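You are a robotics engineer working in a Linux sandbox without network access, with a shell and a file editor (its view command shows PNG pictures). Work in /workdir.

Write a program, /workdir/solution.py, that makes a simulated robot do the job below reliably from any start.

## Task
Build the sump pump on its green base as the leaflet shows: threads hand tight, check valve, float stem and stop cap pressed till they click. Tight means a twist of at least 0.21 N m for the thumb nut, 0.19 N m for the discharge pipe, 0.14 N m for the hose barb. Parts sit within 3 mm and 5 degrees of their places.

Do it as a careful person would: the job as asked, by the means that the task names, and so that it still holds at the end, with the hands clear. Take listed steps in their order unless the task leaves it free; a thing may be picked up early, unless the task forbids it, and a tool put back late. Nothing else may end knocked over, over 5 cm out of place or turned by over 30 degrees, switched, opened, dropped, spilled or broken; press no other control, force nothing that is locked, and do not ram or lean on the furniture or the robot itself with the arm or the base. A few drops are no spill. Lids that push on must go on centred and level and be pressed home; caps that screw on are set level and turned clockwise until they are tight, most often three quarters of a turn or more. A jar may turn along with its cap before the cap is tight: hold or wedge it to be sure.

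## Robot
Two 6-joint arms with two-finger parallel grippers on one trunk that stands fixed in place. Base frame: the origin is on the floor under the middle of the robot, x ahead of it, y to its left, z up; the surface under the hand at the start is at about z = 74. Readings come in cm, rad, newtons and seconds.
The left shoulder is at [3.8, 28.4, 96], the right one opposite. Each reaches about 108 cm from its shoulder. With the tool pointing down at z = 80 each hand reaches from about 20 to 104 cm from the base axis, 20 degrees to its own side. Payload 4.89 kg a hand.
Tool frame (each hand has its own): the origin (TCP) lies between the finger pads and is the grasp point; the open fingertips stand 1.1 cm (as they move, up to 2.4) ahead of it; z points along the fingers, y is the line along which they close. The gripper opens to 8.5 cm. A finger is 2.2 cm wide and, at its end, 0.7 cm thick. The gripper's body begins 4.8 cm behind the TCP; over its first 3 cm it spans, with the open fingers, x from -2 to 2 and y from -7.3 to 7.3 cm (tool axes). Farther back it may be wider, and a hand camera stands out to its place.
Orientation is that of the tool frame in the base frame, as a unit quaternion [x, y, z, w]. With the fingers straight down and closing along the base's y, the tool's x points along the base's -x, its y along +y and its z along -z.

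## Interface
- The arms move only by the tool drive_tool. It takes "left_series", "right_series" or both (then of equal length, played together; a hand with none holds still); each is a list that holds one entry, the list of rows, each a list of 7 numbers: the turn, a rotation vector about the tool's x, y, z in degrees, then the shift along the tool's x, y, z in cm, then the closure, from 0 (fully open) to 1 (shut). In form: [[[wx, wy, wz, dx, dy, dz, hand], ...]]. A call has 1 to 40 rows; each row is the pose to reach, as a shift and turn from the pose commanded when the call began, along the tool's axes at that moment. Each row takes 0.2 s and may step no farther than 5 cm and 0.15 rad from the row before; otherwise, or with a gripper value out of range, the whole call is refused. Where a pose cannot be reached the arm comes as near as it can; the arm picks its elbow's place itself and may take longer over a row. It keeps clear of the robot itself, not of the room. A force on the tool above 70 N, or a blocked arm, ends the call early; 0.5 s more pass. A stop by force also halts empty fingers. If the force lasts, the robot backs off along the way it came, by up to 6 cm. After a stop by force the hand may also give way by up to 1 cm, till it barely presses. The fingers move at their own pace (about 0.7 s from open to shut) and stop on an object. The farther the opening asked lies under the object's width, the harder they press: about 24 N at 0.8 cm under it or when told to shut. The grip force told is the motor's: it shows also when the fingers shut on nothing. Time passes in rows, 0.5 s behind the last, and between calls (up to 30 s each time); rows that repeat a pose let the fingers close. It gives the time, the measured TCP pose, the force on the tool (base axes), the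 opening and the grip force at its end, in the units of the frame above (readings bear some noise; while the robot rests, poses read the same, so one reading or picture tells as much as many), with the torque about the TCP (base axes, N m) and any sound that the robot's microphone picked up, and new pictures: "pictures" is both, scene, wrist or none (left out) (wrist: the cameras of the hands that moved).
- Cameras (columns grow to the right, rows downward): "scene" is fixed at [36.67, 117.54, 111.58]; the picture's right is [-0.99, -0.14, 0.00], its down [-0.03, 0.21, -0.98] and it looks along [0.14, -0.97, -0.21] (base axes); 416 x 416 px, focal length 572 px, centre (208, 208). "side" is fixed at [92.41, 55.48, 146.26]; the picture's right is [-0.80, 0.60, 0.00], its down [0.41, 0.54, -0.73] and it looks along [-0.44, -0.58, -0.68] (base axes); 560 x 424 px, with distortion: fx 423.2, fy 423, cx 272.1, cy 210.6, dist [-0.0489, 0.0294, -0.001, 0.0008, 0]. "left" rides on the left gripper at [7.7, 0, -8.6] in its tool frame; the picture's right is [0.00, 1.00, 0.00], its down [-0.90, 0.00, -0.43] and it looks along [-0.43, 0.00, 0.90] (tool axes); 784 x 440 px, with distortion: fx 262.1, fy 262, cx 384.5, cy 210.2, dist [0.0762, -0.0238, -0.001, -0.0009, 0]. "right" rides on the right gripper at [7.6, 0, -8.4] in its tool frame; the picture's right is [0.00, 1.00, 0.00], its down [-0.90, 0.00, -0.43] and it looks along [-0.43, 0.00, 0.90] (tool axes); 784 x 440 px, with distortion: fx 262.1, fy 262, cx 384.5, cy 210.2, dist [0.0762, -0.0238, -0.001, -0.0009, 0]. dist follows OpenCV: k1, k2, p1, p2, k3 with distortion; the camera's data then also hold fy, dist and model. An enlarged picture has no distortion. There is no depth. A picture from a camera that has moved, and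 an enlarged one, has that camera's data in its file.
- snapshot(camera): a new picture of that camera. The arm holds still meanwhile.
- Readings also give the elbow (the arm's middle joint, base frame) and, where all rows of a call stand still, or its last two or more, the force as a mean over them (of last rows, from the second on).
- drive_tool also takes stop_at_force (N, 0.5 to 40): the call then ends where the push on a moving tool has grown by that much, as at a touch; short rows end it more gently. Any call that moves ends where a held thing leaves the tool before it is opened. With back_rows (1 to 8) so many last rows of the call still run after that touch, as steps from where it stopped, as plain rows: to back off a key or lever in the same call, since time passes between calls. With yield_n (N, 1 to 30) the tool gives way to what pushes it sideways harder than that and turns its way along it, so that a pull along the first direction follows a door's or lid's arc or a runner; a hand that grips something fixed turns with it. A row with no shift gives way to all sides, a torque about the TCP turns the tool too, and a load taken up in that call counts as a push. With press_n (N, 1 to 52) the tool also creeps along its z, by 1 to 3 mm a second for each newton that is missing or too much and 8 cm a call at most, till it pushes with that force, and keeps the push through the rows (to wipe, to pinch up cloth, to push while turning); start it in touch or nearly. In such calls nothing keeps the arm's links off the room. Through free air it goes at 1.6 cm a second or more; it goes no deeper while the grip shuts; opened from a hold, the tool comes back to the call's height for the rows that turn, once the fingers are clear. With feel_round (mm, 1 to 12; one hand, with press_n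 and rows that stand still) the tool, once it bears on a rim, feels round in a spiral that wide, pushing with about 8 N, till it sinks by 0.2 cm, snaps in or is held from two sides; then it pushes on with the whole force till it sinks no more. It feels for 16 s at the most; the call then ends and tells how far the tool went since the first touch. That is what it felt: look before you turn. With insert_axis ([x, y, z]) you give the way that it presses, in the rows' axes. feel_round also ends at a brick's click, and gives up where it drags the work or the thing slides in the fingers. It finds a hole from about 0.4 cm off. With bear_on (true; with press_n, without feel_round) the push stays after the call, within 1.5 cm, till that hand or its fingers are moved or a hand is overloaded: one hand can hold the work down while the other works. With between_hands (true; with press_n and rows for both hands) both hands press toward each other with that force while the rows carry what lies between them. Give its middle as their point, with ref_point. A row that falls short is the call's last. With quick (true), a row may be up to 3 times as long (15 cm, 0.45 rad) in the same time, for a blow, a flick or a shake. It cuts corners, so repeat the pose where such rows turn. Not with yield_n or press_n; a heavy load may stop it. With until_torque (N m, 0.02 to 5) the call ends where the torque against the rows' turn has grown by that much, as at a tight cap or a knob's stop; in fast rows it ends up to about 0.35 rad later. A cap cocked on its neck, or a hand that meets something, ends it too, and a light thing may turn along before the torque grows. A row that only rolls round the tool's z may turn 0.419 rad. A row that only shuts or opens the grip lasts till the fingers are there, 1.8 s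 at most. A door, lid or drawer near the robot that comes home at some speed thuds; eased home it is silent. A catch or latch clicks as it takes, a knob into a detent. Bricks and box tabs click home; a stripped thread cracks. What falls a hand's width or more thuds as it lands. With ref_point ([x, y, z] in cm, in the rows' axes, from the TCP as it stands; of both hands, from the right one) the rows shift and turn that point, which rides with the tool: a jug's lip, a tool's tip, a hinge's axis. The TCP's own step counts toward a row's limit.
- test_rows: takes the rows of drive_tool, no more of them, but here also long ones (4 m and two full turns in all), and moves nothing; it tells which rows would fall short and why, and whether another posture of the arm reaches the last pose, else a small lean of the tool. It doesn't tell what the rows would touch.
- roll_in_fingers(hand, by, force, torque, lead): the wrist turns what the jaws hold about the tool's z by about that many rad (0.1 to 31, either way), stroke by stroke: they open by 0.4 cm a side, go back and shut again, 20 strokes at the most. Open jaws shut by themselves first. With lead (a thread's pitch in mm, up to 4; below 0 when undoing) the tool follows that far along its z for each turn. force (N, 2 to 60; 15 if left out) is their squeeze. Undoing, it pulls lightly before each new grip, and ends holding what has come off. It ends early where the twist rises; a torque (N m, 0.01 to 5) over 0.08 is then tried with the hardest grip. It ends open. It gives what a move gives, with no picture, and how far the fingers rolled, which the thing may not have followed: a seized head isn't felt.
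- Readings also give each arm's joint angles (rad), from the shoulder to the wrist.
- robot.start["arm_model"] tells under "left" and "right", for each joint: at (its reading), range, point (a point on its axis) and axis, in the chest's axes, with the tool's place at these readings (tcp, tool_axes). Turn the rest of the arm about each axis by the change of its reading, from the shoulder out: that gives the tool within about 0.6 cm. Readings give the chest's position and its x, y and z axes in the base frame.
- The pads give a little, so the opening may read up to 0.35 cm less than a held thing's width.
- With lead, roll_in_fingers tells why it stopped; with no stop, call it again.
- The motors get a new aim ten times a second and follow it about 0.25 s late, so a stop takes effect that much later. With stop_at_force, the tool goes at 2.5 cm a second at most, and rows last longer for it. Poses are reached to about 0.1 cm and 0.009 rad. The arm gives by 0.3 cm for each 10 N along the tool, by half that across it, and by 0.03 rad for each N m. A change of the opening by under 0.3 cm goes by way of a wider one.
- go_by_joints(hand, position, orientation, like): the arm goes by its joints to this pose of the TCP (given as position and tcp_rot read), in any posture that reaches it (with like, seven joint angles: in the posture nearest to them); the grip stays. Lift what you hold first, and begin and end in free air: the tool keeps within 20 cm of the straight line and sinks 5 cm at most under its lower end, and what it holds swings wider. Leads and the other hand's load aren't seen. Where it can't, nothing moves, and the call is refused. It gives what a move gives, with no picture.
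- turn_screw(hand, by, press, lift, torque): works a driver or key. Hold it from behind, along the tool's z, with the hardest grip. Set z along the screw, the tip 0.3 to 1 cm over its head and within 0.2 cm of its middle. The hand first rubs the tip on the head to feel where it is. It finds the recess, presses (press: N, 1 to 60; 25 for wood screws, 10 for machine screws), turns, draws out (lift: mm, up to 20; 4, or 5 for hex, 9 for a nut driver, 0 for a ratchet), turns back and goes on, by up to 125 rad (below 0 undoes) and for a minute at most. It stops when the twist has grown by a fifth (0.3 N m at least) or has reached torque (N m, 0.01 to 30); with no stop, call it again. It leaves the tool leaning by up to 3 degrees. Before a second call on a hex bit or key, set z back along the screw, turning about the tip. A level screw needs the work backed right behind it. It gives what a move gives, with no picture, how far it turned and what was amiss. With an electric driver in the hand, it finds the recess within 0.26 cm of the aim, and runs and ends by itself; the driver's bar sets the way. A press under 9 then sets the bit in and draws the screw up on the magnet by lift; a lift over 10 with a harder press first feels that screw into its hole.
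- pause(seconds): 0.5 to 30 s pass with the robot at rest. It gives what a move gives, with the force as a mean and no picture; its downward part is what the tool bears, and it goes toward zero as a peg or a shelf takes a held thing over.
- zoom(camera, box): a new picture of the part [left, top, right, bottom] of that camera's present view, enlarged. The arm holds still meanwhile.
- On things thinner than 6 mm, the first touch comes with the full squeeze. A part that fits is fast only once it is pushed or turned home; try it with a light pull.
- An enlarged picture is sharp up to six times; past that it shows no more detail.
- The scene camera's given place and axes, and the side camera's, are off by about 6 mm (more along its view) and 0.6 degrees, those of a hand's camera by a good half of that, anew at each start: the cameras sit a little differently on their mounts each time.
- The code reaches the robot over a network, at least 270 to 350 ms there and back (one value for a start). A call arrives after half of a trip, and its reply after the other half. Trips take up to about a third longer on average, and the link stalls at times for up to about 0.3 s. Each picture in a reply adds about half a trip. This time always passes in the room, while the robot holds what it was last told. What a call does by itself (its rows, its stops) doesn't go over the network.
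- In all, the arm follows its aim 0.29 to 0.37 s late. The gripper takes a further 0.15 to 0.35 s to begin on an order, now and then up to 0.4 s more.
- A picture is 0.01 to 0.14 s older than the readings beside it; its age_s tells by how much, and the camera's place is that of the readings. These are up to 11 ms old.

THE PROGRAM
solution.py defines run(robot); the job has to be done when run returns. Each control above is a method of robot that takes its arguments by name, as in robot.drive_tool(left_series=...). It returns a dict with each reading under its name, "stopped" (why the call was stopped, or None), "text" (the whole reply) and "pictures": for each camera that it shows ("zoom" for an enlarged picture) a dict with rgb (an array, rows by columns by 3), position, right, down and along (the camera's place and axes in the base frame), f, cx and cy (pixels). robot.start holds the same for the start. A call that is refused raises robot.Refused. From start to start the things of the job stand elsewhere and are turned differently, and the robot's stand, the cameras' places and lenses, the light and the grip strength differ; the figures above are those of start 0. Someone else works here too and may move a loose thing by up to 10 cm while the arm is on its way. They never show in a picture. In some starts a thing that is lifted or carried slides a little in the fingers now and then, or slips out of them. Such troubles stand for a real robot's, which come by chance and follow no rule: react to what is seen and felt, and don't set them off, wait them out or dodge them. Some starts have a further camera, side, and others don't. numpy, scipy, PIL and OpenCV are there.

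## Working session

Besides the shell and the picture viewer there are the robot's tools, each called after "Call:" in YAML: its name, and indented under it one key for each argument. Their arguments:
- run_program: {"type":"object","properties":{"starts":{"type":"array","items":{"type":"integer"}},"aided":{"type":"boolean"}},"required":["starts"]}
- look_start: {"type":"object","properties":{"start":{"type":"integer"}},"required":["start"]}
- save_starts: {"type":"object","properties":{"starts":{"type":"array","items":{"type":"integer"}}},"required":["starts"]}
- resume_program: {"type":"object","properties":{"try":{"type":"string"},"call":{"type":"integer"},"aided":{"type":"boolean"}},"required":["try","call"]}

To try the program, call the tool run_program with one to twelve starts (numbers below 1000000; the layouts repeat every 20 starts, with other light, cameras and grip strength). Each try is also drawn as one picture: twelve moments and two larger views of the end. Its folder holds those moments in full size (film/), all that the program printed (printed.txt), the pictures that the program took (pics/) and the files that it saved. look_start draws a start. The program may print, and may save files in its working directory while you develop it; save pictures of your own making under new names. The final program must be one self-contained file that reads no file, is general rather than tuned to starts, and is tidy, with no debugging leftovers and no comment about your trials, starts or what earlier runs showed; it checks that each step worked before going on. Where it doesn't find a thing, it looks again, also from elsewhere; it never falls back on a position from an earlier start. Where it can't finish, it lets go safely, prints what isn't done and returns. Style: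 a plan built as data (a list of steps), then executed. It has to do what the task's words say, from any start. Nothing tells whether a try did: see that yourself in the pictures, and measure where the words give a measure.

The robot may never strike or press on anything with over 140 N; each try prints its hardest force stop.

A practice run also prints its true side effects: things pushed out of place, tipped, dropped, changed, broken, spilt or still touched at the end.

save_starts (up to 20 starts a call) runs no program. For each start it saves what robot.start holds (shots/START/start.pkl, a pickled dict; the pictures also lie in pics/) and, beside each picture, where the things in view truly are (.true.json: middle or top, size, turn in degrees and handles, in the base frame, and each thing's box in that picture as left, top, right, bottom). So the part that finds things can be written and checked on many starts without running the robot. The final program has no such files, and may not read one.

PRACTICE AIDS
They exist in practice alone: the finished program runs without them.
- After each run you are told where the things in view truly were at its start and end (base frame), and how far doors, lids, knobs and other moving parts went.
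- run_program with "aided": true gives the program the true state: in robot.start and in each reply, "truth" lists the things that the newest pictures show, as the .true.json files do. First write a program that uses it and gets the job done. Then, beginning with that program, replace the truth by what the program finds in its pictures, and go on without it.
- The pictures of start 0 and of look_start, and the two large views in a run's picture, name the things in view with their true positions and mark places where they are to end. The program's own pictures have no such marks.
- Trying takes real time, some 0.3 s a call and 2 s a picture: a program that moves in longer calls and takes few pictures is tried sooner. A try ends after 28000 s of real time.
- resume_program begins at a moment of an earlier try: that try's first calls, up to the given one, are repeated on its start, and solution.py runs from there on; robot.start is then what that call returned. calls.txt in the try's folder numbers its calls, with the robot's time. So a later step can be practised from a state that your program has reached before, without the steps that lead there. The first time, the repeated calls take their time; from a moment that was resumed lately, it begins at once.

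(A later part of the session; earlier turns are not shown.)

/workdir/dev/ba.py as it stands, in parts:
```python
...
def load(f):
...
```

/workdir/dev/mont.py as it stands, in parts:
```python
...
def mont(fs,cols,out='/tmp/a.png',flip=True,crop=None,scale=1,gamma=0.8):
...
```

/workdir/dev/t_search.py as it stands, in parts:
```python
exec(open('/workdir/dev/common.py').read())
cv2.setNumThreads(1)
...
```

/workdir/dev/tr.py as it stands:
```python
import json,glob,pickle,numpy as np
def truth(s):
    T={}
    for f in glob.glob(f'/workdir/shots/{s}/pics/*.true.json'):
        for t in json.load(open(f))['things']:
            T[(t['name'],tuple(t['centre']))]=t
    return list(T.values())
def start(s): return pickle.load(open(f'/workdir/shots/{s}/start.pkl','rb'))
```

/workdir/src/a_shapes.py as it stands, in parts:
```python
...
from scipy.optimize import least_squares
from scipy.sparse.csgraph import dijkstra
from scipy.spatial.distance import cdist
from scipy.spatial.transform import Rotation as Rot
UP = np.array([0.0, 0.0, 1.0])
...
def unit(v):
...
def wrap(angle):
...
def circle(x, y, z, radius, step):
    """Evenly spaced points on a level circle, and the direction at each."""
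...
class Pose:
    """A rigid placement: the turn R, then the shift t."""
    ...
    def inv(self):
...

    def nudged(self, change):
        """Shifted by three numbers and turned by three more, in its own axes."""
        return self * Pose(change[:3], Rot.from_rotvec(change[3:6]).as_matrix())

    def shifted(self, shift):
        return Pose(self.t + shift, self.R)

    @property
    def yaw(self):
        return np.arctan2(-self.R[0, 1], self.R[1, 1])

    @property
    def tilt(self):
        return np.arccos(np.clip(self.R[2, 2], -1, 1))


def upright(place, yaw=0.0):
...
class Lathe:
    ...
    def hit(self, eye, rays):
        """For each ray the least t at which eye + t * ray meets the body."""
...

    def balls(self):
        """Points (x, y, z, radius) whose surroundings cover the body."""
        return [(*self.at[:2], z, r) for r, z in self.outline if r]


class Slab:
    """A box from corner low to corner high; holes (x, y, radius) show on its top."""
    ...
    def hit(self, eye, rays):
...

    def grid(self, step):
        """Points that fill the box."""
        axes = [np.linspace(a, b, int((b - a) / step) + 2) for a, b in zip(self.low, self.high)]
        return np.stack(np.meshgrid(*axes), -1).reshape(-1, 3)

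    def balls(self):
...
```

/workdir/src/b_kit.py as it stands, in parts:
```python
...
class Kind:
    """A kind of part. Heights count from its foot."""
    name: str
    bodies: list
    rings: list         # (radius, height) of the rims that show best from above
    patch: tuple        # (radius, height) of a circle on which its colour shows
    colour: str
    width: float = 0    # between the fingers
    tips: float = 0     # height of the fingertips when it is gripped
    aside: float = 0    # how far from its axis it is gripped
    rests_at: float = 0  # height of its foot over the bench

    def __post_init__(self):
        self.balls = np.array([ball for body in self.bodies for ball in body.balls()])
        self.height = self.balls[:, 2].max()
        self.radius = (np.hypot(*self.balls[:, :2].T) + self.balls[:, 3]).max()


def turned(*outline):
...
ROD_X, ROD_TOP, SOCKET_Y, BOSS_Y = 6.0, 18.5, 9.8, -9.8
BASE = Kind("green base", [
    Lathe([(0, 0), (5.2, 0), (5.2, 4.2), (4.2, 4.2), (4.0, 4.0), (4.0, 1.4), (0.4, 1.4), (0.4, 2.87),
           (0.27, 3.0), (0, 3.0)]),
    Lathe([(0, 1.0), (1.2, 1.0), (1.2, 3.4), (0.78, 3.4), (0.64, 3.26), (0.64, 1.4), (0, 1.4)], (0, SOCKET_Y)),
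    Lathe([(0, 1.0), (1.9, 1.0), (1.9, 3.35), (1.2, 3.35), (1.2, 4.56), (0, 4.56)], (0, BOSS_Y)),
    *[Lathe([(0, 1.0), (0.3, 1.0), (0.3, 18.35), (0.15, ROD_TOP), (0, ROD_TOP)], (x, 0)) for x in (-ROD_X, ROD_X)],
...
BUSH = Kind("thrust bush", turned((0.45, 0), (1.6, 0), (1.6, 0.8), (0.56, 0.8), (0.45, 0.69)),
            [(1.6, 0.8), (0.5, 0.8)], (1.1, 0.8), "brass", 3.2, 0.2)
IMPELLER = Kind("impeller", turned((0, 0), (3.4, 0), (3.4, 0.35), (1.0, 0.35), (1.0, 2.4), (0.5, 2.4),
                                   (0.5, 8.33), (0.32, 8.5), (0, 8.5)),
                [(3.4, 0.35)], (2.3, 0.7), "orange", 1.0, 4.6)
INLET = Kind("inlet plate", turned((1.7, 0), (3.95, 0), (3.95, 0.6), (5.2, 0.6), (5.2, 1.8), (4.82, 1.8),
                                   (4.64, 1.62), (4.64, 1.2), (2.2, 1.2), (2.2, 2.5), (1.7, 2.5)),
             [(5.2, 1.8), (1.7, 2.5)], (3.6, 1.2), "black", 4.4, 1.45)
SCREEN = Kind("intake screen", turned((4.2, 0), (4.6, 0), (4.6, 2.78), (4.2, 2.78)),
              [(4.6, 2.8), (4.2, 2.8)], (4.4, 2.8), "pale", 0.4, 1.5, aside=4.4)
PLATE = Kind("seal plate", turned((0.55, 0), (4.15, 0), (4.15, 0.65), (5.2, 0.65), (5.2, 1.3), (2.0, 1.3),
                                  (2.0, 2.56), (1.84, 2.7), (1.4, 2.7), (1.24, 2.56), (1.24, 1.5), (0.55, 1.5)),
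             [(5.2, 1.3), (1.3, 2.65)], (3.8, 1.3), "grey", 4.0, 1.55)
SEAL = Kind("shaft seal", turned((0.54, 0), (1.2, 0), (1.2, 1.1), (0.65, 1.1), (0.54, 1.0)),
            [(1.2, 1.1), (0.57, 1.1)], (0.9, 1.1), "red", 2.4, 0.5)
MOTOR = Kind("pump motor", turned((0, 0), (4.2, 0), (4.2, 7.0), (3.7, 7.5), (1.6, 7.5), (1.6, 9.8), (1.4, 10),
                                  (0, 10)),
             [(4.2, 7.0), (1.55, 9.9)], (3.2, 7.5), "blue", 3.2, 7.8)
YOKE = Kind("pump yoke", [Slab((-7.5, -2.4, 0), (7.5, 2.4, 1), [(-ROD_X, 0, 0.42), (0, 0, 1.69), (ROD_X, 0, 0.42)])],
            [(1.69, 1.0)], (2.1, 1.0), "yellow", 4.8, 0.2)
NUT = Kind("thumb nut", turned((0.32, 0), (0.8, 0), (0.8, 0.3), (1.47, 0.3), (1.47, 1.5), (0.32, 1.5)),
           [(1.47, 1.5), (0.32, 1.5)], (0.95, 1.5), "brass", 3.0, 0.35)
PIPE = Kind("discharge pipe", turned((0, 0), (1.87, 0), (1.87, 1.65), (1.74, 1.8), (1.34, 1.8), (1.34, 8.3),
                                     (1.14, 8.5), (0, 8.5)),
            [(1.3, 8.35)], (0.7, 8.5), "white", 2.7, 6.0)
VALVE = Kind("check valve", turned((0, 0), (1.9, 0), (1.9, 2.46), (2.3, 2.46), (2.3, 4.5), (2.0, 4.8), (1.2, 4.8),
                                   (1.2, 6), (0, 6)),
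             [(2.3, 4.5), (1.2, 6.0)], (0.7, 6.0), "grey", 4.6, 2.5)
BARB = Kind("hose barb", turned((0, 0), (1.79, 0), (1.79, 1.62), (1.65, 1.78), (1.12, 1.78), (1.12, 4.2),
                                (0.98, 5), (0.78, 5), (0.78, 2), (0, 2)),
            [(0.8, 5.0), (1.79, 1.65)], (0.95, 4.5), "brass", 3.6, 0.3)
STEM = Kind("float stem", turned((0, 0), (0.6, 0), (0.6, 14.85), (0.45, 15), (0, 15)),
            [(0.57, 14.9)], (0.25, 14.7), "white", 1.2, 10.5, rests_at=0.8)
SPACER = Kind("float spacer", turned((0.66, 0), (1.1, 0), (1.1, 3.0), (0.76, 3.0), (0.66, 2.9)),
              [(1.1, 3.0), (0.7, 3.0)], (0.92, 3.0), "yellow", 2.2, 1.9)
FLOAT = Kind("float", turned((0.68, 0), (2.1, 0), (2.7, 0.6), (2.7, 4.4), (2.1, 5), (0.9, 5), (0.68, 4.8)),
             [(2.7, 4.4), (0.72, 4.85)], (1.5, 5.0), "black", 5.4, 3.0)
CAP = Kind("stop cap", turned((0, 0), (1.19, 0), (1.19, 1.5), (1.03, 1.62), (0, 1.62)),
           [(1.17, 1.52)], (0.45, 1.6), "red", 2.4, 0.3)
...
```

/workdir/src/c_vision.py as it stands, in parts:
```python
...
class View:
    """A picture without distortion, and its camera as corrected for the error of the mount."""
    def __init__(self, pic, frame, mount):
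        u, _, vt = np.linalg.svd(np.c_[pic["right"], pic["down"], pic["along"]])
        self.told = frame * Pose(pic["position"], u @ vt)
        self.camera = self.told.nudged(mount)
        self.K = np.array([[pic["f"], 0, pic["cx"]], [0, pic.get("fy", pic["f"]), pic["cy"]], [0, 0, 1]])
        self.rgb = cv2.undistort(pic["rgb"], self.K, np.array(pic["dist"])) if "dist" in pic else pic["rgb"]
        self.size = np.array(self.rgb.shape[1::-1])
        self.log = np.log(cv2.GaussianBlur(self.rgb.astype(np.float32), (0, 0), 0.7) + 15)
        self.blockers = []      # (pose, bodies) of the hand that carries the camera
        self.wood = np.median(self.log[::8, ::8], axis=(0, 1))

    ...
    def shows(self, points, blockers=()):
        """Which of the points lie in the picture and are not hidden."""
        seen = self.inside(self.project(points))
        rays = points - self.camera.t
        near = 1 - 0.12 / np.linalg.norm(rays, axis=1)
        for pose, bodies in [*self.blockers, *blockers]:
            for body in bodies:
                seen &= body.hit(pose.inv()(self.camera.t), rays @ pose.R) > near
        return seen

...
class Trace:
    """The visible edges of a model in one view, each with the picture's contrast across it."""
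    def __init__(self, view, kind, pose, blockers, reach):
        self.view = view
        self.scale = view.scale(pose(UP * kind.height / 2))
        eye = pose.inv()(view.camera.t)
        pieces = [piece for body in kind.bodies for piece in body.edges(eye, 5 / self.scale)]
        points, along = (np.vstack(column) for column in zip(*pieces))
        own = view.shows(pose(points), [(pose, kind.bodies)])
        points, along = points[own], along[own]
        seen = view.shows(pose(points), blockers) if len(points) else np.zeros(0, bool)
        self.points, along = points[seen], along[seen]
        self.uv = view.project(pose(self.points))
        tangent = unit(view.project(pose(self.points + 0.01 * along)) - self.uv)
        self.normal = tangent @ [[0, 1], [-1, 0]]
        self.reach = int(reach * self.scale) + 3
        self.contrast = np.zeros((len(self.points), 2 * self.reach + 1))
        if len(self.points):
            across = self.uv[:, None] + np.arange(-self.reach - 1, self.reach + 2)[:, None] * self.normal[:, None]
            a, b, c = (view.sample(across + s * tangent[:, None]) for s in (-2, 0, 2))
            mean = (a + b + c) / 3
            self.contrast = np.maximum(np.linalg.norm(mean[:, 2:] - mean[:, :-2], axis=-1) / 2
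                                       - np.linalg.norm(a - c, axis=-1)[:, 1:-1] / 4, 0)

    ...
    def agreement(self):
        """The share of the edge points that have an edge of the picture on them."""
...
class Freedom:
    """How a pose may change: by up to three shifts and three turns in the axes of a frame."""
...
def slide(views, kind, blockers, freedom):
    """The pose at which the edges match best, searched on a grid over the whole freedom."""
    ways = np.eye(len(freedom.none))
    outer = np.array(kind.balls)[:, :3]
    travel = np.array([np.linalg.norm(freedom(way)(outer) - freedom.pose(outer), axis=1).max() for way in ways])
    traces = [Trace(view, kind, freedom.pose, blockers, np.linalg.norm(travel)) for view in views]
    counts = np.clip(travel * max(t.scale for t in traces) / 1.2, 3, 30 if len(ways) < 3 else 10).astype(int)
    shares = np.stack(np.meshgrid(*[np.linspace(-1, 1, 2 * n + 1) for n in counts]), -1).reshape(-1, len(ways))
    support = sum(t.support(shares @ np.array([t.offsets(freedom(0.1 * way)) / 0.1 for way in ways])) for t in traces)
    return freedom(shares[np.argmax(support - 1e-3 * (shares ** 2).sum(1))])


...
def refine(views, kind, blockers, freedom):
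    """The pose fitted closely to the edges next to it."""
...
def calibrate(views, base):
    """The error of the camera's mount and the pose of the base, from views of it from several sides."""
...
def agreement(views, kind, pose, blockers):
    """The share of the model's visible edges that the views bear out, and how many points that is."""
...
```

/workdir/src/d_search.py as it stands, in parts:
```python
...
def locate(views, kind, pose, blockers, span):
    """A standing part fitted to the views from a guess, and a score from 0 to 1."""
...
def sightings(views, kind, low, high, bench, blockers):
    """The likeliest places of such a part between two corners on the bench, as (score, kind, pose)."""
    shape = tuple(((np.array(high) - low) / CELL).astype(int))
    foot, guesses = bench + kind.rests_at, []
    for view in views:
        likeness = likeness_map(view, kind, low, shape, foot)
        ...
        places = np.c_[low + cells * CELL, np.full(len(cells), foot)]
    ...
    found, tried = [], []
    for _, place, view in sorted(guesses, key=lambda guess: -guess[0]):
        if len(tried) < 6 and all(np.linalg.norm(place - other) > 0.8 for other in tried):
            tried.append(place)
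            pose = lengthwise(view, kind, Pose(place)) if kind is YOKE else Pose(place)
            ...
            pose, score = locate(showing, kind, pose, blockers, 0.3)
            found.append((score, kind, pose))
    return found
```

```bash
cd /workdir; python3 - <<'E'
s=open('src/a_shapes.py').read()
s=s.replace('from scipy.sparse.csgraph import dijkstra\n','')
s=s.replace('''    def balls(self):
        """Points (x, y, z, radius) whose surroundings cover the body."""
        return [(*self.at[:2], z, r) for r, z in self.outline if r]
''','''    def hoops(self):
        """Level circles (x, y, z, radius) that lie close together all over the body."""
        return [(*self.at[:2], z, r) for a, b in zip(self.outline, self.outline[1:])
                for r, z in np.linspace(a, b, int(abs(b[0] - a[0]) / 0.7) + 2)[1:]]
''')
i=s.index('    def grid(self, step)')
s=s[:i]+'''    def hoops(self):
        """Points (x, y, z, 0) that lie close together all over its face of greatest z."""
        xs, ys = (np.linspace(a, b, int((b - a) / 0.7) + 2) for a, b in zip(self.low[:2], self.high[:2]))
        return [(x, y, self.high[2], 0) for x in xs for y in ys]


def clearance(points, hoops):
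    """The least distance of the points from the hoops, with all that lies under these counted as solid."""
    across = cdist(points[:, :2], hoops[:, :2]) - hoops[:, 3]
    return np.sqrt((across ** 2 + np.maximum(points[:, 2:] - hoops[:, 2], 0) ** 2).min())


'''
s=s.replace('''    @property
    def yaw(self):''','''    def turned(self, turn, pivot):
        """Turned by a rotation vector about a point."""
        return Pose(pivot, Rot.from_rotvec(turn).as_matrix()) * self.shifted(-np.asarray(pivot))

    def angle_to(self, other):
        return np.arccos(np.clip((np.trace(self.R.T @ other.R) - 1) / 2, -1, 1))

    @property
    def yaw(self):''')
open('src/a_shapes.py','w').write(s)

s=open('src/b_kit.py').read()
s=s.replace('''        self.balls = np.array([ball for body in self.bodies for ball in body.balls()])
        self.height = self.balls[:, 2].max()
        self.radius = (np.hypot(*self.balls[:, :2].T) + self.balls[:, 3]).max()
''','''        self.hoops = np.array([hoop for body in self.bodies for hoop in body.hoops()])
        self.height = self.hoops[:, 2].max()
        self.radius = (np.hypot(*self.hoops[:, :2].T) + self.hoops[:, 3]).max()


@dataclass(eq=False)
class Thing:
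    kind: Kind
    pose: Pose

    @property
    def hoops(self):
        return np.c_[self.pose(self.kind.hoops[:, :3]), self.kind.hoops[:, 3]]

    @property
    def middle(self):
        return self.pose(UP * self.kind.height / 2)


@dataclass(eq=False)
class Step:
    """One part to be fitted. Places are those of its foot, in the frame of the base."""
    kind: Kind
    at: tuple
    entry: float            # height of its foot when it first meets the work
    how: str = "set"        # set, click or screw
    onto: Kind = None       # the part that takes it, if that is not the base with its stack
    early: float = 0        # how far above its place the fingers have to let it go
    torque: float = 0       # N m that count as tight
''')
s=s.replace('0.4, 1.5, aside=4.4','0.4, 1.75, aside=4.4').replace('"black", 5.4, 3.0)','"black", 5.4, 3.4)')
i=s.index('KINDS = ')
s=s[:i]+'''
PLAN = [
    Step(BUSH, (0, 0, 1.4), 3.0),
    Step(IMPELLER, (0, 0, 2.2), 4.2),
    Step(INLET, (0, 0, 3.6), 4.2),
    Step(SCREEN, (0, 0, 4.8), 5.4),
    Step(PLATE, (0, 0, 7.0), 10.7),
    Step(SEAL, (0, 0, 8.5), 10.7, early=0.8),
    Step(MOTOR, (0, 0, 8.3), 10.7),
    Step(YOKE, (0, 0, 15.8), ROD_TOP),
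    Step(NUT, (-ROD_X, 0, 16.8), ROD_TOP, "screw", torque=0.21),
    Step(NUT, (ROD_X, 0, 16.8), ROD_TOP, "screw", torque=0.21),
    Step(PIPE, (0, BOSS_Y, 3.35), 4.56, "screw", torque=0.19),
    Step(VALVE, (0, BOSS_Y, 10.4), 11.85, "click", onto=PIPE),
    Step(BARB, (0, BOSS_Y, 15.2), 16.4, "screw", onto=VALVE, torque=0.14),
    Step(STEM, (0, SOCKET_Y, 1.4), 3.4, "click"),
    Step(SPACER, (0, SOCKET_Y, 3.4), 16.4, onto=STEM, early=4.5),
    Step(FLOAT, (0, SOCKET_Y, 6.4), 16.4, onto=STEM, early=0.3),
    Step(CAP, (0, SOCKET_Y, 15.2), 16.4, "click", onto=STEM),
]


'''
open('src/b_kit.py','w').write(s)

s=open('src/c_vision.py').read()
s=s.replace('outer = np.array(kind.balls)[:, :3]','outer = kind.hoops[:, :3] + np.outer(kind.hoops[:, 3], (1, 0, 0))')
s=s.replace('''        for pose, bodies in [*self.blockers, *blockers]:
            for body in bodies:
                seen &= body.hit(pose.inv()(self.camera.t), rays @ pose.R) > near
''','''        for thing in [*self.blockers, *blockers]:
            for body in thing.kind.bodies:
                seen &= body.hit(thing.pose.inv()(self.camera.t), rays @ thing.pose.R) > near
''')
s=s.replace("self.blockers = []      # (pose, bodies) of the hand that carries the camera","self.blockers = []      # the hand that carries the camera")
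s=s.replace("[(pose, kind.bodies)]","[Thing(kind, pose)]")
open('src/c_vision.py','w').write(s)

s=open('src/b_kit.py').read()
s=s.replace('''    rings: list         # (radius, height) of the rims that show best from above
    patch: tuple        # (radius, height) of a circle on which its colour shows
    colour: str
''','''    rings: list = ()    # (radius, height) of the rims that show best from above
    patch: tuple = ()   # (radius, height) of a circle on which its colour shows
    colour: str = ""
''')
open('src/b_kit.py','w').write(s)

s=open('src/d_search.py').read()
s=s.replace('''    for _, place, view in sorted(guesses, key=lambda guess: -guess[0]):
        if len(tried) < 6 and all(np.linalg.norm(place - other) > 0.8 for other in tried):
''','''    guesses.sort(key=lambda guess: -guess[0])
    for likeness, place, view in guesses:
        if len(tried) < 5 and likeness > 0.45 * guesses[0][0] and all(np.linalg.norm(place - t) > 0.8 for t in tried):
''')
s=s.replace('found.append((score, kind, pose))','found.append((score, Thing(kind, pose)))').replace('as (score, kind, pose)','as (score, thing)')
open('src/d_search.py','w').write(s)
E
cat > src/e_arm.py <<'E'
# ---------------------------------------------------------------------------------------------
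# The arms
# ---------------------------------------------------------------------------------------------

OPEN = 8.5
DOWN = np.diag([-1.0, 1.0, -1.0])


class Trouble(Exception):
    """Something did not go as it should."""


def pointing_down(place, yaw):
    return upright(place, yaw) * Pose(R=DOWN)


def tip_lead(gap):
    """How far the fingertips stand ahead of the TCP at this opening."""
    return np.sqrt(5.7 ** 2 - (gap / 2 - 0.55) ** 2) - 3.28


def hand(gap, camera=False):
    """The gripper at this opening, in the tool frame."""
    y, tip = gap / 2, tip_lead(gap)
    finger = [((-1.1, y, tip - 3.75), (1.1, y + 0.72, tip)),
              ((-1.1, y, tip - 3.75), (1.1, y + 1.4, tip - 0.6)),
              ((-1.45, y, tip - 4.3), (1.45, y + 1.8, tip - 3.7)),
              ((-1.45, y / 2, tip - 5.4), (1.45, min(y + 3.4, 7.4), tip - 4.2)),
              ((-1.45, 0, tip - 7.0), (1.45, min(y + 4.6, 7.4), tip - 5.4)),
              ((-1.45, 0, -9.3), (1.45, 6.3 + y / 4, tip - 7.0))]
    fixed = [((-2.0, -4.2, -10.0), (2.0, 4.2, -4.8)), ((-3.3, -3.3, -19.0), (3.3, 3.3, -10.0)),
             ((-5.4, -1.6, -11.8), (-3.0, 1.6, -8.2))] + [((3.3, -1.3, -12.5), (9.6, 1.3, -8.2))] * camera
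    return Kind("hand", [Slab(np.multiply(a, (1, s, 1)), np.multiply(b, (1, s, 1))) for a, b in finger for s in (-1, 1)]
                + [Slab(a, b) for a, b in fixed])


class Arm:
    """One arm with its gripper and its camera."""

    def __init__(self, robot, side):
        self.robot, self.side = robot, side
        self.sign = 1 if side == "left" else -1
        model = robot.start["arm_model"][side]
        joint = np.array(model["point"])
        across = np.array(model["axis"][1])
        self.shoulder = joint[0] + robot.start["chest position"]
        self.inset = abs((joint[6] - joint[0]) @ across)
        self.links = sum(np.linalg.norm(np.cross(joint[b] - joint[a], across)) for a, b in ((1, 3), (3, 4)))
        self.wrist = np.linalg.norm((joint[6] - joint[5])[:2]), joint[5][2] - model["tcp"][2]
        self.closure = 0.0
        self.frame = Pose()             # takes this arm's readings into the frame that both arms share
        self.mount = np.zeros(6)        # error of the camera's mount
        self.wood = None                # colour of the bench in this camera
        self.load = None                # the thing in the fingers, with its pose in the tool frame
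        self.lens = robot.start["pictures"][side]
        self.read(robot.start)
        self.eye = self.tool.inv() * View(self.lens, self.frame, self.mount).told

    def read(self, reply):
        self.reply = reply
        self.tool = self.frame * Pose(self.get("position"), Rot.from_quat(self.get("tcp_rot")).as_matrix())
        self.gap = self.get("finger_gap")
        return reply

    def get(self, name):
        return self.reply.get(f"{self.side}_{name}")

    @property
    def carried(self):
        """The thing in the fingers, where it now is."""
        return Thing(self.load.kind, self.tool * self.load.pose)

    def heading(self, place):
        """The direction in which the arm points when its wrist is at that place."""
        x, y = (place - self.shoulder)[:2]
        return np.arctan2(y, x) + self.sign * np.arcsin(min(self.inset / np.hypot(x, y), 1))

    def roll(self, pose):
        """The turn of the last joint at that pose."""
        return wrap(pose.yaw - self.heading(pose.t))

    def slack(self, pose):
        """By how much the arm could still stretch at that pose."""
        point = pose.t - self.wrist[1] * pose.R[:, 2]
        heading = self.heading(point)
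        across = np.array([-np.sin(heading), np.cos(heading), 0])
        point = point - self.wrist[0] * unit(np.cross(pose.R[:, 2], across))
        return self.links - np.linalg.norm(np.cross(point - self.shoulder, across))

    def within_reach(self, pose):
        """The pose, leant back about the foot of its load as far as the arm needs to reach it."""
        pivot = pose(self.load.pose.t) if self.load else pose.t
        back = unit(np.cross(pose.t - self.shoulder, UP))
        for lean in np.arange(0, 0.6, 0.01):
            leant = pose.turned(lean * back, pivot)
            if self.slack(leant) > 0.7:
                break
        return leant

    def path(self, a, b, step):
        """Poses for rows from a to b that keep the last joint off its end and the arm within its reach."""
        turn = self.roll(b) + self.heading(b.t) - self.roll(a) - self.heading(a.t)
        lean = Rot.from_matrix(b.R @ a.turned(turn * UP, a.t).R.T).as_rotvec()
        n = 6 * (int(max(np.linalg.norm(b.t - a.t) / step, np.hypot(turn, np.linalg.norm(lean)) / 0.13)) + 1)
        fine = [self.within_reach(a.turned(s * turn * UP, a.t).turned(s * lean, a.t).shifted(s * (b.t - a.t)))
                for s in np.arange(1, n + 1) / n]
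        poses = [a]
        for pose, after in zip(fine, fine[1:]):
            if np.linalg.norm(after.t - poses[-1].t) > step or after.angle_to(poses[-1]) > 0.135:
                poses.append(pose)
        return poses[1:] + fine[-1:]

    def drive(self, poses, **options):
        """Plays the poses as rows, counted from where the tool is. Returns why it stopped, or None."""
        origin = self.tool
        while poses:
            rows = []
            for pose in poses[:40]:
                step = origin.inv() * pose
                turn = Rot.from_matrix(step.R).as_rotvec(degrees=True)
                if np.linalg.norm(turn) > 170:
                    break
                rows.append([*turn.tolist(), *step.t.tolist(), float(self.closure)])
            if self.read(self.robot.drive_tool(**{f"{self.side}_series": [rows]}, **options))["stopped"]:
                return self.reply["stopped"]
            origin, poses = poses[len(rows) - 1], poses[len(rows):]
        return None

    def move(self, *goals, step=4.0, **options):
        """Goes through the goals on straight lines. Returns why it stopped, or None."""
        poses = [self.tool]
        for goal in goals:
            poses += self.path(poses[-1], goal, step)
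        return self.drive(poses[1:] + poses[-1:], **options)

    def go(self, *goals, **options):
        """A move through free air, which nothing should stop."""
        stopped = self.move(*goals, **options)
        if stopped:
            raise Trouble(f"the {self.side} arm was stopped: {stopped}")

    def ask_gap(self, gap):
        """Sets the opening for the rows to come."""
        self.closure = np.clip(1 - gap / OPEN, 0, 1)

    def set_gap(self, gap):
        self.ask_gap(gap)
        self.drive([self.tool] * 2)

    def picture(self, point, across):
        """An enlarged view of about so many cm round that point."""
        height, width = self.lens["rgb"].shape[:2]
        p = (self.tool * self.eye.nudged(self.mount)).inv()(point)
        half = np.clip(self.lens["f"] * across / 2 / p[2], height / 12, height / 2) * np.array([width / height, 1])
        ray = p[:2] / p[2]
        k1, k2 = self.lens.get("dist", (0, 0))[:2]
        middle = ray * (1 + k1 * (ray @ ray) + k2 * (ray @ ray) ** 2) * self.lens["f"] + (self.lens["cx"], self.lens["cy"])
        middle = np.clip(middle, half, (width, height) - half)
        box = np.rint([*(middle - half), *(middle + half)]).astype(int).tolist()
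        view = View(self.robot.zoom(camera=self.side, box=box)["pictures"]["zoom"], self.frame, self.mount)
        view.blockers = [Thing(hand(self.gap), view.told * self.eye.inv())]
        self.wood = view.wood = view.wood if self.wood is None else self.wood
        note_view(self, view)
        return view


E
cat > src/f_job.py <<'E'
# ---------------------------------------------------------------------------------------------
# The job
# ---------------------------------------------------------------------------------------------

SURE = 0.33         # the least score at which a part counts as seen
CLEAR = 21.5        # height over the bench at which nothing of the kit is in the way
SPREAD = 1.3        # how much wider than a part the fingers open to take it
SQUEEZE = 1.2       # how much narrower they are asked to shut


def grip(kind, turn, lean):
    """A pose of the tool that holds a part, in the frame of the part."""
    pads = upright((0, 0, 0), turn) * Pose((0, kind.aside, kind.tips + 0.6 + 1.1 * abs(np.sin(lean))))
    return pads.nudged([0, 0, 0, 0, lean, 0]) * Pose((0, 0, tip_lead(kind.width) - 0.6), DOWN)


class Job:
    def __init__(self, robot):
        self.robot = robot
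        self.arms = [Arm(robot, "left"), Arm(robot, "right")]
        self.bench = 74.0
        self.base = None
        self.loose = []     # the parts that still lie on the bench
        self.built = []     # the parts in their places

    # -- Looking ------------------------------------------------------------------------------

    def around(self, place, reach, but=None):
        """The known things near a place."""
        return [t for t in [self.base, *self.built, *self.loose]
                if t is not but and np.linalg.norm((t.pose.t - place)[:2]) < reach + t.kind.radius]

    def overview(self, arm, x, y):
        """A wide picture of the bench from high above that place."""
        self.travel(arm, pointing_down((x, y, self.bench + 36), -arm.sign * np.pi / 2))
        return arm.picture(arm.tool((0, 0, 36)), 37)

    def find_base(self, arm):
        for x, y in ((58, 5), (70, 15), (50, -10), (50, 30)):
            view = self.overview(arm, x, y)
            found = sightings([view], BASE, np.array([x - 30.0, y - 30.0]), (x + 30, y + 30), self.bench, [])
            score, base = max(found, key=lambda f: f[0], default=(0, None))
            note("base", score, base and base.pose.t)
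            if base:
                self.base = base
                return view
        raise Trouble("the green base is not to be seen")

    def adjust(self, arm):
        """Looks at the base from four sides, to true the arm's camera and to measure the base."""
        centre = self.base.pose(UP * 4)
        for height in (21, 24):
            views = []
            for yaw, lean in ((-90 * arm.sign, 0), (0, 15), (45 * arm.sign, -15), (90 * arm.sign, 0)):
                facing = upright(centre, np.radians(yaw)).nudged([0, 0, 0, 0, -np.radians(lean), 0])
                arm.go(facing * Pose((0, 0, height), DOWN))
                views.append(arm.picture(centre, 19))
            pose, arm.mount = calibrate(views, self.base.pose)
            note("calibrated", pose.t, np.degrees(pose.yaw), arm.mount, agreement(views, BASE, pose, []))
            if agreement(views, BASE, pose, [])[0] > 0.45:
                return pose
        raise Trouble(f"the {arm.side} camera could not be trued on the base")

    def survey(self):
        """Trues both arms on the base and finds the parts."""
        views = []
        for arm in self.arms:
            self.make_way(arm)
            first = self.overview(arm, 58, 5 * arm.sign) if self.base else self.find_base(arm)
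            pose = self.adjust(arm)
            if arm is self.arms[0]:
                self.base.pose, self.bench = pose, pose.t[2]
            arm.frame = self.base.pose * pose.inv()
            arm.read(arm.reply)
            first.camera = arm.frame * first.told.nudged(arm.mount)
            x, y = self.base.pose.t[:2]
            views += [first] + [self.overview(arm, x + dx, y + dy * arm.sign) for dx, dy in ((5, 18), (-12, 20))]
        self.gather(views, [step.kind for step in PLAN])

    def gather(self, views, kinds, near=None):
        """Seeks parts of these kinds in the views, and adds to the loose ones the best that do not overlap."""
        low, high = self.base.pose.t[:2] + (-36, -44), self.base.pose.t[:2] + (24, 38)
        if near is not None:
            low, high = np.maximum(low, near[:2] - 16), np.minimum(high, near[:2] + 16)
        wanted = list(kinds)
        found = [f for kind in dict.fromkeys(kinds)
                 for f in sightings(views, kind, low, high, self.bench, [self.base, *self.built])]
        for score, part in sorted(found, key=lambda f: -f[0]):
            others = np.vstack([t.hoops for t in (self.base, *self.loose)])
            inside = np.linalg.norm(others[:, :2] - part.pose.t[:2], axis=1) < others[:, 3] + 0.5
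            if score > SURE and part.kind in wanted and not inside.any():
                note("found", part.kind.name, round(score, 2), part.pose.t)
                wanted.remove(part.kind)
                self.loose.append(part)
        return not wanted

    def still_there(self, view, part, span):
        """Measures a loose part anew, and tells whether it stands where it stood."""
        pose, score = locate([view], part.kind, part.pose, self.around(part.pose.t, 8, but=part), span)
        note("look", part.kind.name, round(score, 2), pose.t - part.pose.t)
        note_fit(view, part.kind, pose)
        if score > SURE:
            part.pose = pose
        return score > SURE

    def seek(self, kind, near=None):
        """Looks for a part that is not known: first round the place given, then all over the bench."""
        x, y = self.base.pose.t[:2]
        spots = [] if near is None else [near[:2] + d for d in ((0, 0), (-8, 8), (8, -8))]
        for sx, sy in spots + [(x + dx, y + dy) for dy in (-24, -8, 8, 24) for dx in (-16, 6)]:
            arm = self.arms[0 if sy > 0 else 1]
            self.make_way(arm)
            if self.gather([self.overview(arm, sx, sy)], [kind]):
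                return self.loose[-1]
        raise Trouble(f"the {kind.name} is not to be seen")

    # -- Moving -------------------------------------------------------------------------------

    def lifted(self, arm, pose):
        """The pose, raised till the fingers and their load are clear of the kit."""
        lowest = pose(arm.load.pose.t)[2] if arm.load else pose.t[2] - 2.4
        return pose.shifted(UP * max(self.bench + CLEAR - lowest, 0))

    def travel(self, arm, goal):
        """Up, across and to a goal that is clear of the kit."""
        arm.go(self.lifted(arm, arm.tool), goal)

    def park(self, arm):
        rest = pointing_down((45, 52 * arm.sign, self.bench + 36), 0)
        if np.linalg.norm(arm.tool.t - rest.t) > 3:
            self.travel(arm, rest)

    def make_way(self, arm):
        self.park(self.arms[1 - self.arms.index(arm)])

    def strain(self, arm, tool, fingers, hoops, leaflet, rise):
        """How ill a pose suits: for nearness to things, to the end of the reach and to that of the last joint."""
        points = tool(fingers.hoops[:, :3])
        to_leaflet = 0.87 * (leaflet + 0.58 * (points[:, 2] - self.bench) - points[:, 0]).min()
        room = min(clearance(points, hoops), to_leaflet)
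        slack = arm.slack(tool.shifted(rise * UP))
        roll = abs(arm.roll(tool))
        return (max(2.5 - room, 0) ** 2 + 60 * max(0.7 - room, 0) + 0.03 * max(15 - slack, 0) + 40 * max(1.5 - slack, 0)
                + 0.1 * roll + 200 * max(roll - 2.6, 0))

    def choose(self, step, part):
        """The arm, the grip on the part and the pose in which the part is to end."""
        kind, place = part.kind, self.base.pose * Pose(step.at)
        turns = np.arange(0, 2 * np.pi, np.pi if kind is YOKE else np.pi / 12)
        taking, leaving = hand(kind.width + SPREAD, camera=True), hand(kind.width + 0.8, camera=True)
        near_part = np.vstack([t.hoops for t in self.around(part.pose.t, 30, but=part)] + [(0, 0, 0, 0)])
        near_place = np.vstack([t.hoops for t in self.around(place.t, 14, but=part)])
        near_place = near_place[near_place[:, 2] > place.t[2] + kind.tips + step.early + 1.0]
        near_place = np.vstack([near_place[np.linalg.norm(near_place[:, :2] - place.t[:2], axis=1) > 1], (0, 0, 0, 0)])
        leaflet = max(self.base.pose.t[0] + 17.5, part.pose.t[0] + min(kind.radius, 5) + 1.5)
        options = []
        for arm in self.arms:
            for lean in (0,) if step.how == "screw" or kind.width > kind.height > 0 and kind is not FLOAT else (0, -0.3, 0.3):
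                grips = [grip(kind, turn, lean) for turn in turns]
                take = [self.strain(arm, part.pose * g, taking, near_part, leaflet, 2.5) for g in grips]
                leave = [self.strain(arm, place.shifted(step.early * UP) * g, leaving, near_place, leaflet,
                                     step.entry - step.at[2] - step.early + 1.2) for g in grips]
                aside = 0.02 * max(-arm.sign * part.pose.t[1], 0) + 0.3 * (abs(arm.tool.t[1]) > 48)
                for i, a in enumerate(grips):
                    for j, b in enumerate(grips):
                        if i == j or kind is not MOTOR:
                            turn = abs(arm.roll(part.pose * a) - arm.roll(place * b))
                            options.append((take[i] + leave[j] + 0.15 * turn + 12 * abs(lean) + aside,
                                            arm, a, place * b * a.inv()))
        cost, arm, hold, seat = min(options, key=lambda option: option[0])
        note("choose", arm.side, round(cost, 2), "take", np.degrees((part.pose * hold).yaw).round(), "leave", np.degrees((seat * hold).yaw).round(), "lean", round(np.pi - hold.tilt, 2), "slack", arm.slack(part.pose * hold).round(1), arm.slack(seat * hold).round(1))
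        if cost > 80:
            raise Trouble(f"no hand can get at the {kind.name}")
        return arm, hold, seat

    # -- Taking a part ------------------------------------------------------------------------

    def take(self, step):
        """Grips the part of this step. Returns the arm and the pose in which the part is to end."""
        kind = step.kind
        place = self.base.pose(step.at)
        part = min((p for p in self.loose if p.kind is kind), key=lambda p: np.linalg.norm(p.pose.t - place),
                   default=None) or self.seek(kind)
        arm, hold, seat = self.choose(step, part)
        self.make_way(arm)
        arm.ask_gap(kind.width + SPREAD)
        self.travel(arm, self.lifted(arm, part.pose * hold))
        self.confirm(arm, part, 20, 0.8)
        arm.go((part.pose * hold).shifted(UP * (kind.height - kind.tips + 2.5)))
        self.confirm(arm, part, 2 * kind.radius + 0.5 * kind.height + 3, 0.3)
        tool = part.pose * hold
        if arm.move(tool.shifted(UP), tool, step=0.5, stop_at_force=5):
            raise Trouble(f"the fingers met something on their way down to the {kind.name}")
        note("at grip", arm.tool.inv()(tool.t))
        arm.set_gap(max(kind.width - SQUEEZE, 0))
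        if not -0.45 < arm.gap - kind.width < 0.3:
            arm.set_gap(kind.width + SPREAD)
            raise Trouble(f"the fingers did not shut on the {kind.name}")
        held = arm.tool.inv() * part.pose
        held.t[1] = hold.inv().t[1]
        self.loose.remove(part)
        arm.load = Thing(kind, held)
        return arm, seat

    def confirm(self, arm, part, across, span):
        if not self.still_there(arm.picture(part.middle, across), part, span):
            self.loose.remove(part)
            self.seek(part.kind, part.pose.t)
            raise Trouble(f"the {part.kind.name} was not where it had been")

    # -- Fitting it ---------------------------------------------------------------------------

    def measure_grip(self, arm, view):
        """Measures how the part sits in the fingers."""
        kind, blockers = arm.load.kind, self.around(arm.tool.t, 8)
        pose = slide([view], kind, blockers, Freedom(arm.carried.pose, (0.2, 0, 0.6, 0, 0, 0), arm.tool))
        pose = refine([view], kind, blockers, Freedom(pose, (0.1, 0.1, 0.1, 0.01, 0.03, 0), arm.tool))
        note("in hand", agreement([view], kind, pose, blockers), "moved", (arm.tool.inv() * pose).t - arm.load.pose.t, np.degrees(Rot.from_matrix((arm.tool.inv() * pose).R @ arm.load.pose.R.T).as_rotvec()))
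        note_fit(view, kind, pose)
        arm.load.pose = arm.tool.inv() * pose

    def measure_seat(self, arm, view, step, seat):
        """The seat as the work shows it in this view."""
        target = next((t for t in self.built if t.kind is step.onto), self.base)
        blockers = [arm.carried, *self.around(seat.t, 8, but=target)]
        pose = refine([view], target.kind, blockers, Freedom(target.pose, (0.2, 0.2, 0, 0, 0, 0)))
        share, count = agreement([view], target.kind, pose, blockers)
        note("seat", round(share, 2), count, pose.t - target.pose.t)
        note_fit(view, target.kind, pose, blockers)
        return seat.shifted(pose.t - target.pose.t) if share > SURE and count > 30 else seat

    def bring(self, arm, step, seat):
        """Carries the part to just above its entry. Returns the seat as measured there."""
        kind = step.kind
        across = 2 * kind.radius + 0.6 * kind.height + 3
        self.travel(arm, self.lifted(arm, seat * arm.load.pose.inv()))
        self.measure_grip(arm, arm.picture(arm.carried.middle, across))
        above = UP * (step.entry - step.at[2] + 1.5)
        arm.go(self.lifted(arm, seat * arm.load.pose.inv()), seat.shifted(above) * arm.load.pose.inv(), step=1.5)
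        view = arm.picture(arm.carried.middle - UP, across + 3)
        self.measure_grip(arm, view)
        return self.measure_seat(arm, view, step, seat)

    def lower(self, arm, step, seat):
        """Lowers the part till it bears. Returns how far it then stands above its seat."""
        def at(height):
            return seat.shifted(height * UP) * arm.load.pose.inv()

        entry = step.entry - step.at[2]
        arm.go(at(entry + 0.5), step=0.25)
        note("over", arm.carried.pose.t - seat.t)
        arm.move(at(step.early if step.early else -0.25), step=0.25, stop_at_force=6)
        note("lowered", arm.carried.pose.t - seat.t)
        return (arm.carried.pose.t - seat.t)[2]

    def let_go(self, arm):
        kind = arm.load.kind
        arm.set_gap(kind.width + 0.8)
        arm.load = None
        arm.go(arm.tool.shifted(UP * 1.5), step=0.5)

    def inspect(self, arm, step, seat):
        """Looks whether the part sits in its place."""
        kind = step.kind
        arm.go(arm.tool.shifted(UP * (kind.height - kind.tips + 2)), step=2)
        view = arm.picture(seat(UP * kind.height / 2), 2 * kind.radius + 0.6 * kind.height + 3)
        blockers = self.around(seat.t, 8)
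        pose = slide([view], kind, blockers, Freedom(seat, (0, 0, 1.5, 0, 0, 0)))
        pose = refine([view], kind, blockers, Freedom(pose, (0.05, 0.05, 0.3, 0.01, 0.01, 0)))
        note("inspect", agreement([view], kind, pose, blockers), pose.t - seat.t, np.degrees(pose.tilt))
        note_fit(view, kind, pose, blockers)
        self.built.append(Thing(kind, seat))

    def perform(self, step):
        arm, seat = self.take(step)
        seat = self.bring(arm, step, seat)
        self.lower(arm, step, seat)
        self.let_go(arm)
        self.inspect(arm, step, seat)


E
cat > dev/debug.py <<'E'
import pickle, time, base64, zlib, traceback, sys
np.set_printoptions(precision=2, suppress=True, linewidth=200)
DBG = dict(n=0, views=[], fits=[], t0=time.time())
def note(*a):
    print("   ", *[tuple(round(float(v), 2) for v in x) if isinstance(x, tuple) else round(x, 2) if isinstance(x, float) else x for x in a])
def note_view(arm, view):
    view.id = len(DBG['views'])
    DBG['views'].append(dict(side=arm.side, call=DBG['n'], told=(view.told.t, view.told.R), mount=arm.mount.copy(), K=view.K, gap=arm.gap, wood=view.wood,
                             eye=(arm.eye.t, arm.eye.R), png=cv2.imencode('.png', view.rgb)[1].tobytes(), load=arm.load and (arm.load.kind.name, arm.load.pose.t, arm.load.pose.R)))
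def note_fit(view, kind, pose, blockers=()):
    DBG['fits'].append((view.id, kind.name, (pose.t.copy(), pose.R.copy()), [(b.kind.name, b.pose.t.copy(), b.pose.R.copy()) for b in blockers]))
class Spy:
    def __init__(self, robot):
        self._r, self.start, self.Refused = robot, robot.start, robot.Refused
    def __getattr__(self, name):
        f = getattr(self._r, name)
        def call(**k):
            t = time.time(); r = f(**k); DBG['n'] += 1
            side = 'left' if 'left_series' in k or k.get('hand') == 'left' else 'right'
            o = {a: b for a, b in k.items() if 'series' not in a and a not in ('box',)}
            rows = len(k[side + '_series'][0]) if side + '_series' in k else ''
            if name == 'zoom':
                print(f"[{DBG['n']}] zoom v{len(DBG['views'])} ({time.time() - t:.1f}s)")
            else:
                extra = {a: b for a, b in r.items() if not a.startswith(('left_', 'right_', 'chest')) and a not in ('time_s', 'text', 'pictures', 'stopped', 'truth')}
                lines = [l for l in r['text'].split('\n') if l.strip() and not l.startswith(('left_', 'right_', 'chest', 'time_s'))]
                print(f"[{DBG['n']}] t={r.get('time_s')} {name} {side} {rows} {o or ''} p={r.get(side + '_position')} F={r.get(side + '_mean force') or r.get(side + '_contact_force')} M={r.get(side + '_moment')} gap={r.get(side + '_finger_gap')}/{r.get(side + '_finger_force')} {'STOP ' + str(r['stopped']) if r['stopped'] else ''} {extra or ''} {lines if DBG.get('text') or extra or len(lines) > 1 else ''} ({time.time() - t:.1f}s)")
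            return r
        return call
def kind_named(name):
    return next(k for k in [BASE] + [s.kind for s in PLAN] if k.name == name)
def freeze(job):
    P = lambda p: (p.t, p.R); T = lambda t: t and (t.kind.name, P(t.pose))
    arms = [{**{k: v for k, v in a.__dict__.items() if k in ('side', 'sign', 'shoulder', 'inset', 'links', 'wrist', 'closure', 'mount', 'wood', 'gap')},
             'lens': {k: (v.shape if k == 'rgb' else v) for k, v in a.lens.items()}, 'frame': P(a.frame), 'eye': P(a.eye), 'tool': P(a.tool), 'load': T(a.load)} for a in job.arms]
    return dict(n=DBG['n'], arms=arms, bench=job.bench, base=T(job.base), loose=[T(t) for t in job.loose], built=[T(t) for t in job.built])
def thaw(robot, st):
    T = lambda t: t and Thing(kind_named(t[0]), Pose(*t[1]))
    job = Job.__new__(Job); job.robot = robot; job.arms = []
    for d in st['arms']:
        a = Arm.__new__(Arm); a.__dict__.update(d); a.robot = robot
        a.lens = {**d['lens'], 'rgb': np.zeros(d['lens']['rgb'], np.uint8)}
        a.frame, a.eye, a.tool, a.load = Pose(*d['frame']), Pose(*d['eye']), Pose(*d['tool']), T(d['load'])
        if robot and robot.start.get(a.side + '_position'): a.read(robot.start)
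        job.arms.append(a)
    job.bench, job.base, job.loose, job.built = st['bench'], T(st['base']), [T(t) for t in st['loose']], [T(t) for t in st['built']]
    DBG['n'] = st['n']
    return job
def run(robot):
    robot = Spy(robot); states = {}
    try:
        if STATE:
            job = thaw(robot, pickle.loads(zlib.decompress(base64.b64decode(STATE))))
        else:
            job = Job(robot); job.survey()
        for k in range(len(job.built), UNTIL):
            states[k] = freeze(job)
            print(f"== step {k} {PLAN[k].kind.name} after call {DBG['n']}, real {time.time() - DBG['t0']:.0f}")
            job.perform(PLAN[k])
        states[len(job.built)] = freeze(job)
        print(f"== end after call {DBG['n']}, real {time.time() - DBG['t0']:.0f}")
        if 'experiment' in globals(): experiment(job, robot)
    except Exception:
        print(traceback.format_exc())
    pickle.dump(dict(states=states, views=DBG['views'], fits=DBG['fits']), open('dbg.pkl', 'wb'))
E
cat > dev/build.py <<'E'
"""build.py [until=N] [from=runs/xxx:step] [exp=file] | final"""
import sys,glob,pickle,zlib,base64,re
a=dict(x.split('=') if '=' in x else (x,1) for x in sys.argv[1:])
src=''.join(open(f).read() for f in sorted(glob.glob('/workdir/src/*.py')))
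if 'final' in a:
    src=re.sub(r'(?m)^ *note(_view|_fit)?\(.*\n','',src).rstrip()+'\n'
else:
    st=''
    if 'from' in a:
        r,k=a['from'].split(':'); s=pickle.load(open(f'/workdir/runs/{r}/dbg.pkl','rb'))['states'][int(k)]
        st=base64.b64encode(zlib.compress(pickle.dumps(s))).decode(); print('resume',r,'at call',s['n'])
    src+=f"STATE = {st!r}\nUNTIL = {a.get('until',17)}\n"+open('/workdir/dev/debug.py').read()
    if 'exp' in a: src+=open(a['exp']).read()
open('/workdir/solution.py','w').write(src); compile(src,'s','exec')
E
cat > dev/common.py <<'E'
import pickle,glob,sys,time
sys.path.insert(0,'/workdir/dev')
from tr import truth,start
from mont import mont
exec(''.join(open(f).read() for f in sorted(glob.glob('/workdir/src/*.py'))))
exec(open('/workdir/dev/debug.py').read())
KINDS=[s.kind for s in PLAN]
def toview(d,mount=None,gap=8.5,frame=Pose()):
    t,R=d['told']; K=d['K']
    rgb=d['rgb'] if 'rgb' in d else cv2.imdecode(np.frombuffer(d['png'],np.uint8),1)
    v=View(dict(right=R[:,0],down=R[:,1],along=R[:,2],position=t,f=K[0,0],fy=K[1,1],cx=K[0,2],cy=K[1,2],rgb=rgb),frame,d.get('mount',np.zeros(6)) if mount is None else mount)
    v.blockers=[Thing(hand(d.get('gap',gap)),v.told*Pose(*d['eye']).inv())]
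    v.side=d['side']; v.id=0; v.wood=d.get('wood',v.wood)
    return v
def draw(view,kind,pose,blockers=(),im=None,col=(255,0,255)):
    im=np.ascontiguousarray(view.rgb[...,::-1]) if im is None else im
    t=Trace(view,kind,pose,blockers,0.1)
    for u in t.uv: cv2.circle(im,tuple(np.rint(u*8).astype(int)),6,col,-1,cv2.LINE_AA,3)
    return im
def dbg(run): return pickle.load(open(glob.glob(f'/workdir/runs/{run}*/dbg.pkl')[0],'rb'))
E
cat > dev/show.py <<'E'
"""show.py run ids(comma or a-b) [cols] [scale] [raw]"""
exec(open('/workdir/dev/common.py').read())
D=dbg(sys.argv[1]); ids=[]
for p in sys.argv[2].split(','):
    a=[int(x) for x in p.split('-')]; ids+=list(range(a[0],a[-1]+1))
ims=[]
for i in ids:
    if i>=len(D['views']): continue
    v=toview(D['views'][i]); im=np.ascontiguousarray(v.rgb[...,::-1]); n=0
    for j,name,p,bl in D['fits']:
        if j==i and 'raw' not in sys.argv:
            draw(v,kind_named(name),Pose(*p),[Thing(kind_named(b[0]),Pose(*b[1:])) for b in bl],im,[(255,0,255),(255,255,0),(0,0,255)][n%3]); n+=1
    im=np.ascontiguousarray(im[::-1,::-1][:,100:684]); cv2.putText(im,str(i),(5,25),0,0.8,(0,255,0),2); ims.append(im)
mont(ims,int(sys.argv[3]) if len(sys.argv)>3 else 3,flip=False,scale=float(sys.argv[4]) if len(sys.argv)>4 else 0.8)
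E
cat > dev/t_choose.py <<'E'
exec(open('/workdir/dev/common.py').read())
B=pickle.load(open('/workdir/dev/bases.pkl','rb'))
class R: pass
for s in map(int,sys.argv[1:]):
    r=R(); r.start=start(s); job=Job(r); job.base=Thing(BASE,upright((*B[s][:2],74)))
    for t in truth(s):
        k=[k for k in KINDS if k.name==t['name']]
        if k: job.loose.append(Thing(k[0],upright((*t['centre'][:2],t['foot_top_z'][0]),np.radians(t['yaw']+90))))
    print('start',s)
    for st in PLAN:
        p=[p for p in job.loose if p.kind is st.kind]
        if not p: continue
        print(f'{st.kind.name:15s}',end=''); t0=time.time()
        try: job.choose(st,p[0])
        except Trouble as e: print(e)
        job.loose.remove(p[0]); job.built.append(Thing(st.kind,job.base.pose*Pose(st.at)))
    print(time.time()-t0)
E
python3 dev/t_choose.py 0 18
```

```text
start 0
thrust bush        choose left 2.18 take 60.0 leave 30.0 lean 0.0 slack 26.1 18.8
impeller           choose left 1.4 take -29.0 leave -45.0 lean 0.0 slack 42.2 18.1
inlet plate        choose left 1.94 take -8.0 leave -30.0 lean 0.0 slack 33.9 18.4
intake screen      choose left 0.08 take 17.0 leave -0.0 lean 0.0 slack 50.6 20.5
seal plate         choose left 0.39 take -18.0 leave -45.0 lean 0.0 slack 18.4 17.8
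shaft seal         choose left 0.85 take -118.0 leave -30.0 lean 0.0 slack 10.5 17.6
pump motor         choose right 0.42 take -48.0 leave 45.0 lean 0.0 slack 39.0 14.7
pump yoke          choose right 0.39 take 82.0 leave -0.0 lean 0.0 slack 33.8 14.8
thumb nut          choose left 2.15 take -163.0 leave -165.0 lean 0.0 slack 31.6 20.1
thumb nut          choose right 38.09 take 28.0 leave 30.0 lean 0.0 slack 8.6 9.5
discharge pipe     choose right 0.15 take 49.0 leave 60.0 lean 0.0 slack 33.5 21.6
check valve        choose right 0.15 take 50.0 leave 60.0 lean 0.0 slack 42.1 20.7
hose barb          choose right 0.05 take 18.0 leave 30.0 lean 0.0 slack 18.6 19.9
float stem         choose right 0.28 take 31.0 leave 60.0 lean 0.0 slack 21.6 9.9
float spacer       choose left 0.41 take -97.0 leave -75.0 lean 0.0 slack 25.0 23.3
float              choose right 0.54 take 21.0 leave 60.0 lean 0.0 slack 50.9 10.5
0.7024147510528564
start 18
thrust bush        choose left 2.09 take 37.0 leave 30.0 lean 0.0 slack 31.0 17.0
impeller           choose left 1.42 take -37.0 leave -45.0 lean 0.0 slack 38.6 16.3
inlet plate        choose left 1.96 take -10.0 leave -30.0 lean 0.0 slack 28.7 16.6
intake screen      choose left 0.06 take 18.0 leave 0.0 lean 0.0 slack 46.7 18.3
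seal plate         choose left 0.43 take -14.0 leave -45.0 lean 0.0 slack 14.8 16.0
shaft seal         choose left 0.9 take 12.0 leave 30.0 lean 0.0 slack 28.9 15.9
pump motor         choose left 0.55 take -62.0 leave 30.0 lean 0.0 slack 23.1 14.1
pump yoke          choose left 0.43 take -89.0 leave -0.0 lean 0.0 slack 36.0 14.2
thumb nut          choose left 0.04 take -30.0 leave -15.0 lean 0.0 slack 27.2 18.7
thumb nut          choose left 0.68 take -81.0 leave -30.0 lean 0.0 slack 10.5 8.6
discharge pipe     choose right 0.16 take 51.0 leave 60.0 lean 0.0 slack 18.3 14.9
check valve        choose right 0.19 take 49.0 leave 60.0 lean 0.0 slack 39.6 14.1
hose barb          choose right 0.11 take 9.0 leave 15.0 lean 0.0 slack 22.8 13.4
float stem         choose right 0.73 take 37.0 leave 60.0 lean 0.0 slack 7.1 3.1
float spacer       choose left 1.86 take -30.0 leave -60.0 lean 0.0 slack 2.4 20.7
float              choose left 1.03 take -89.0 leave -60.0 lean 0.0 slack 5.0 19.9
0.7124361991882324
```

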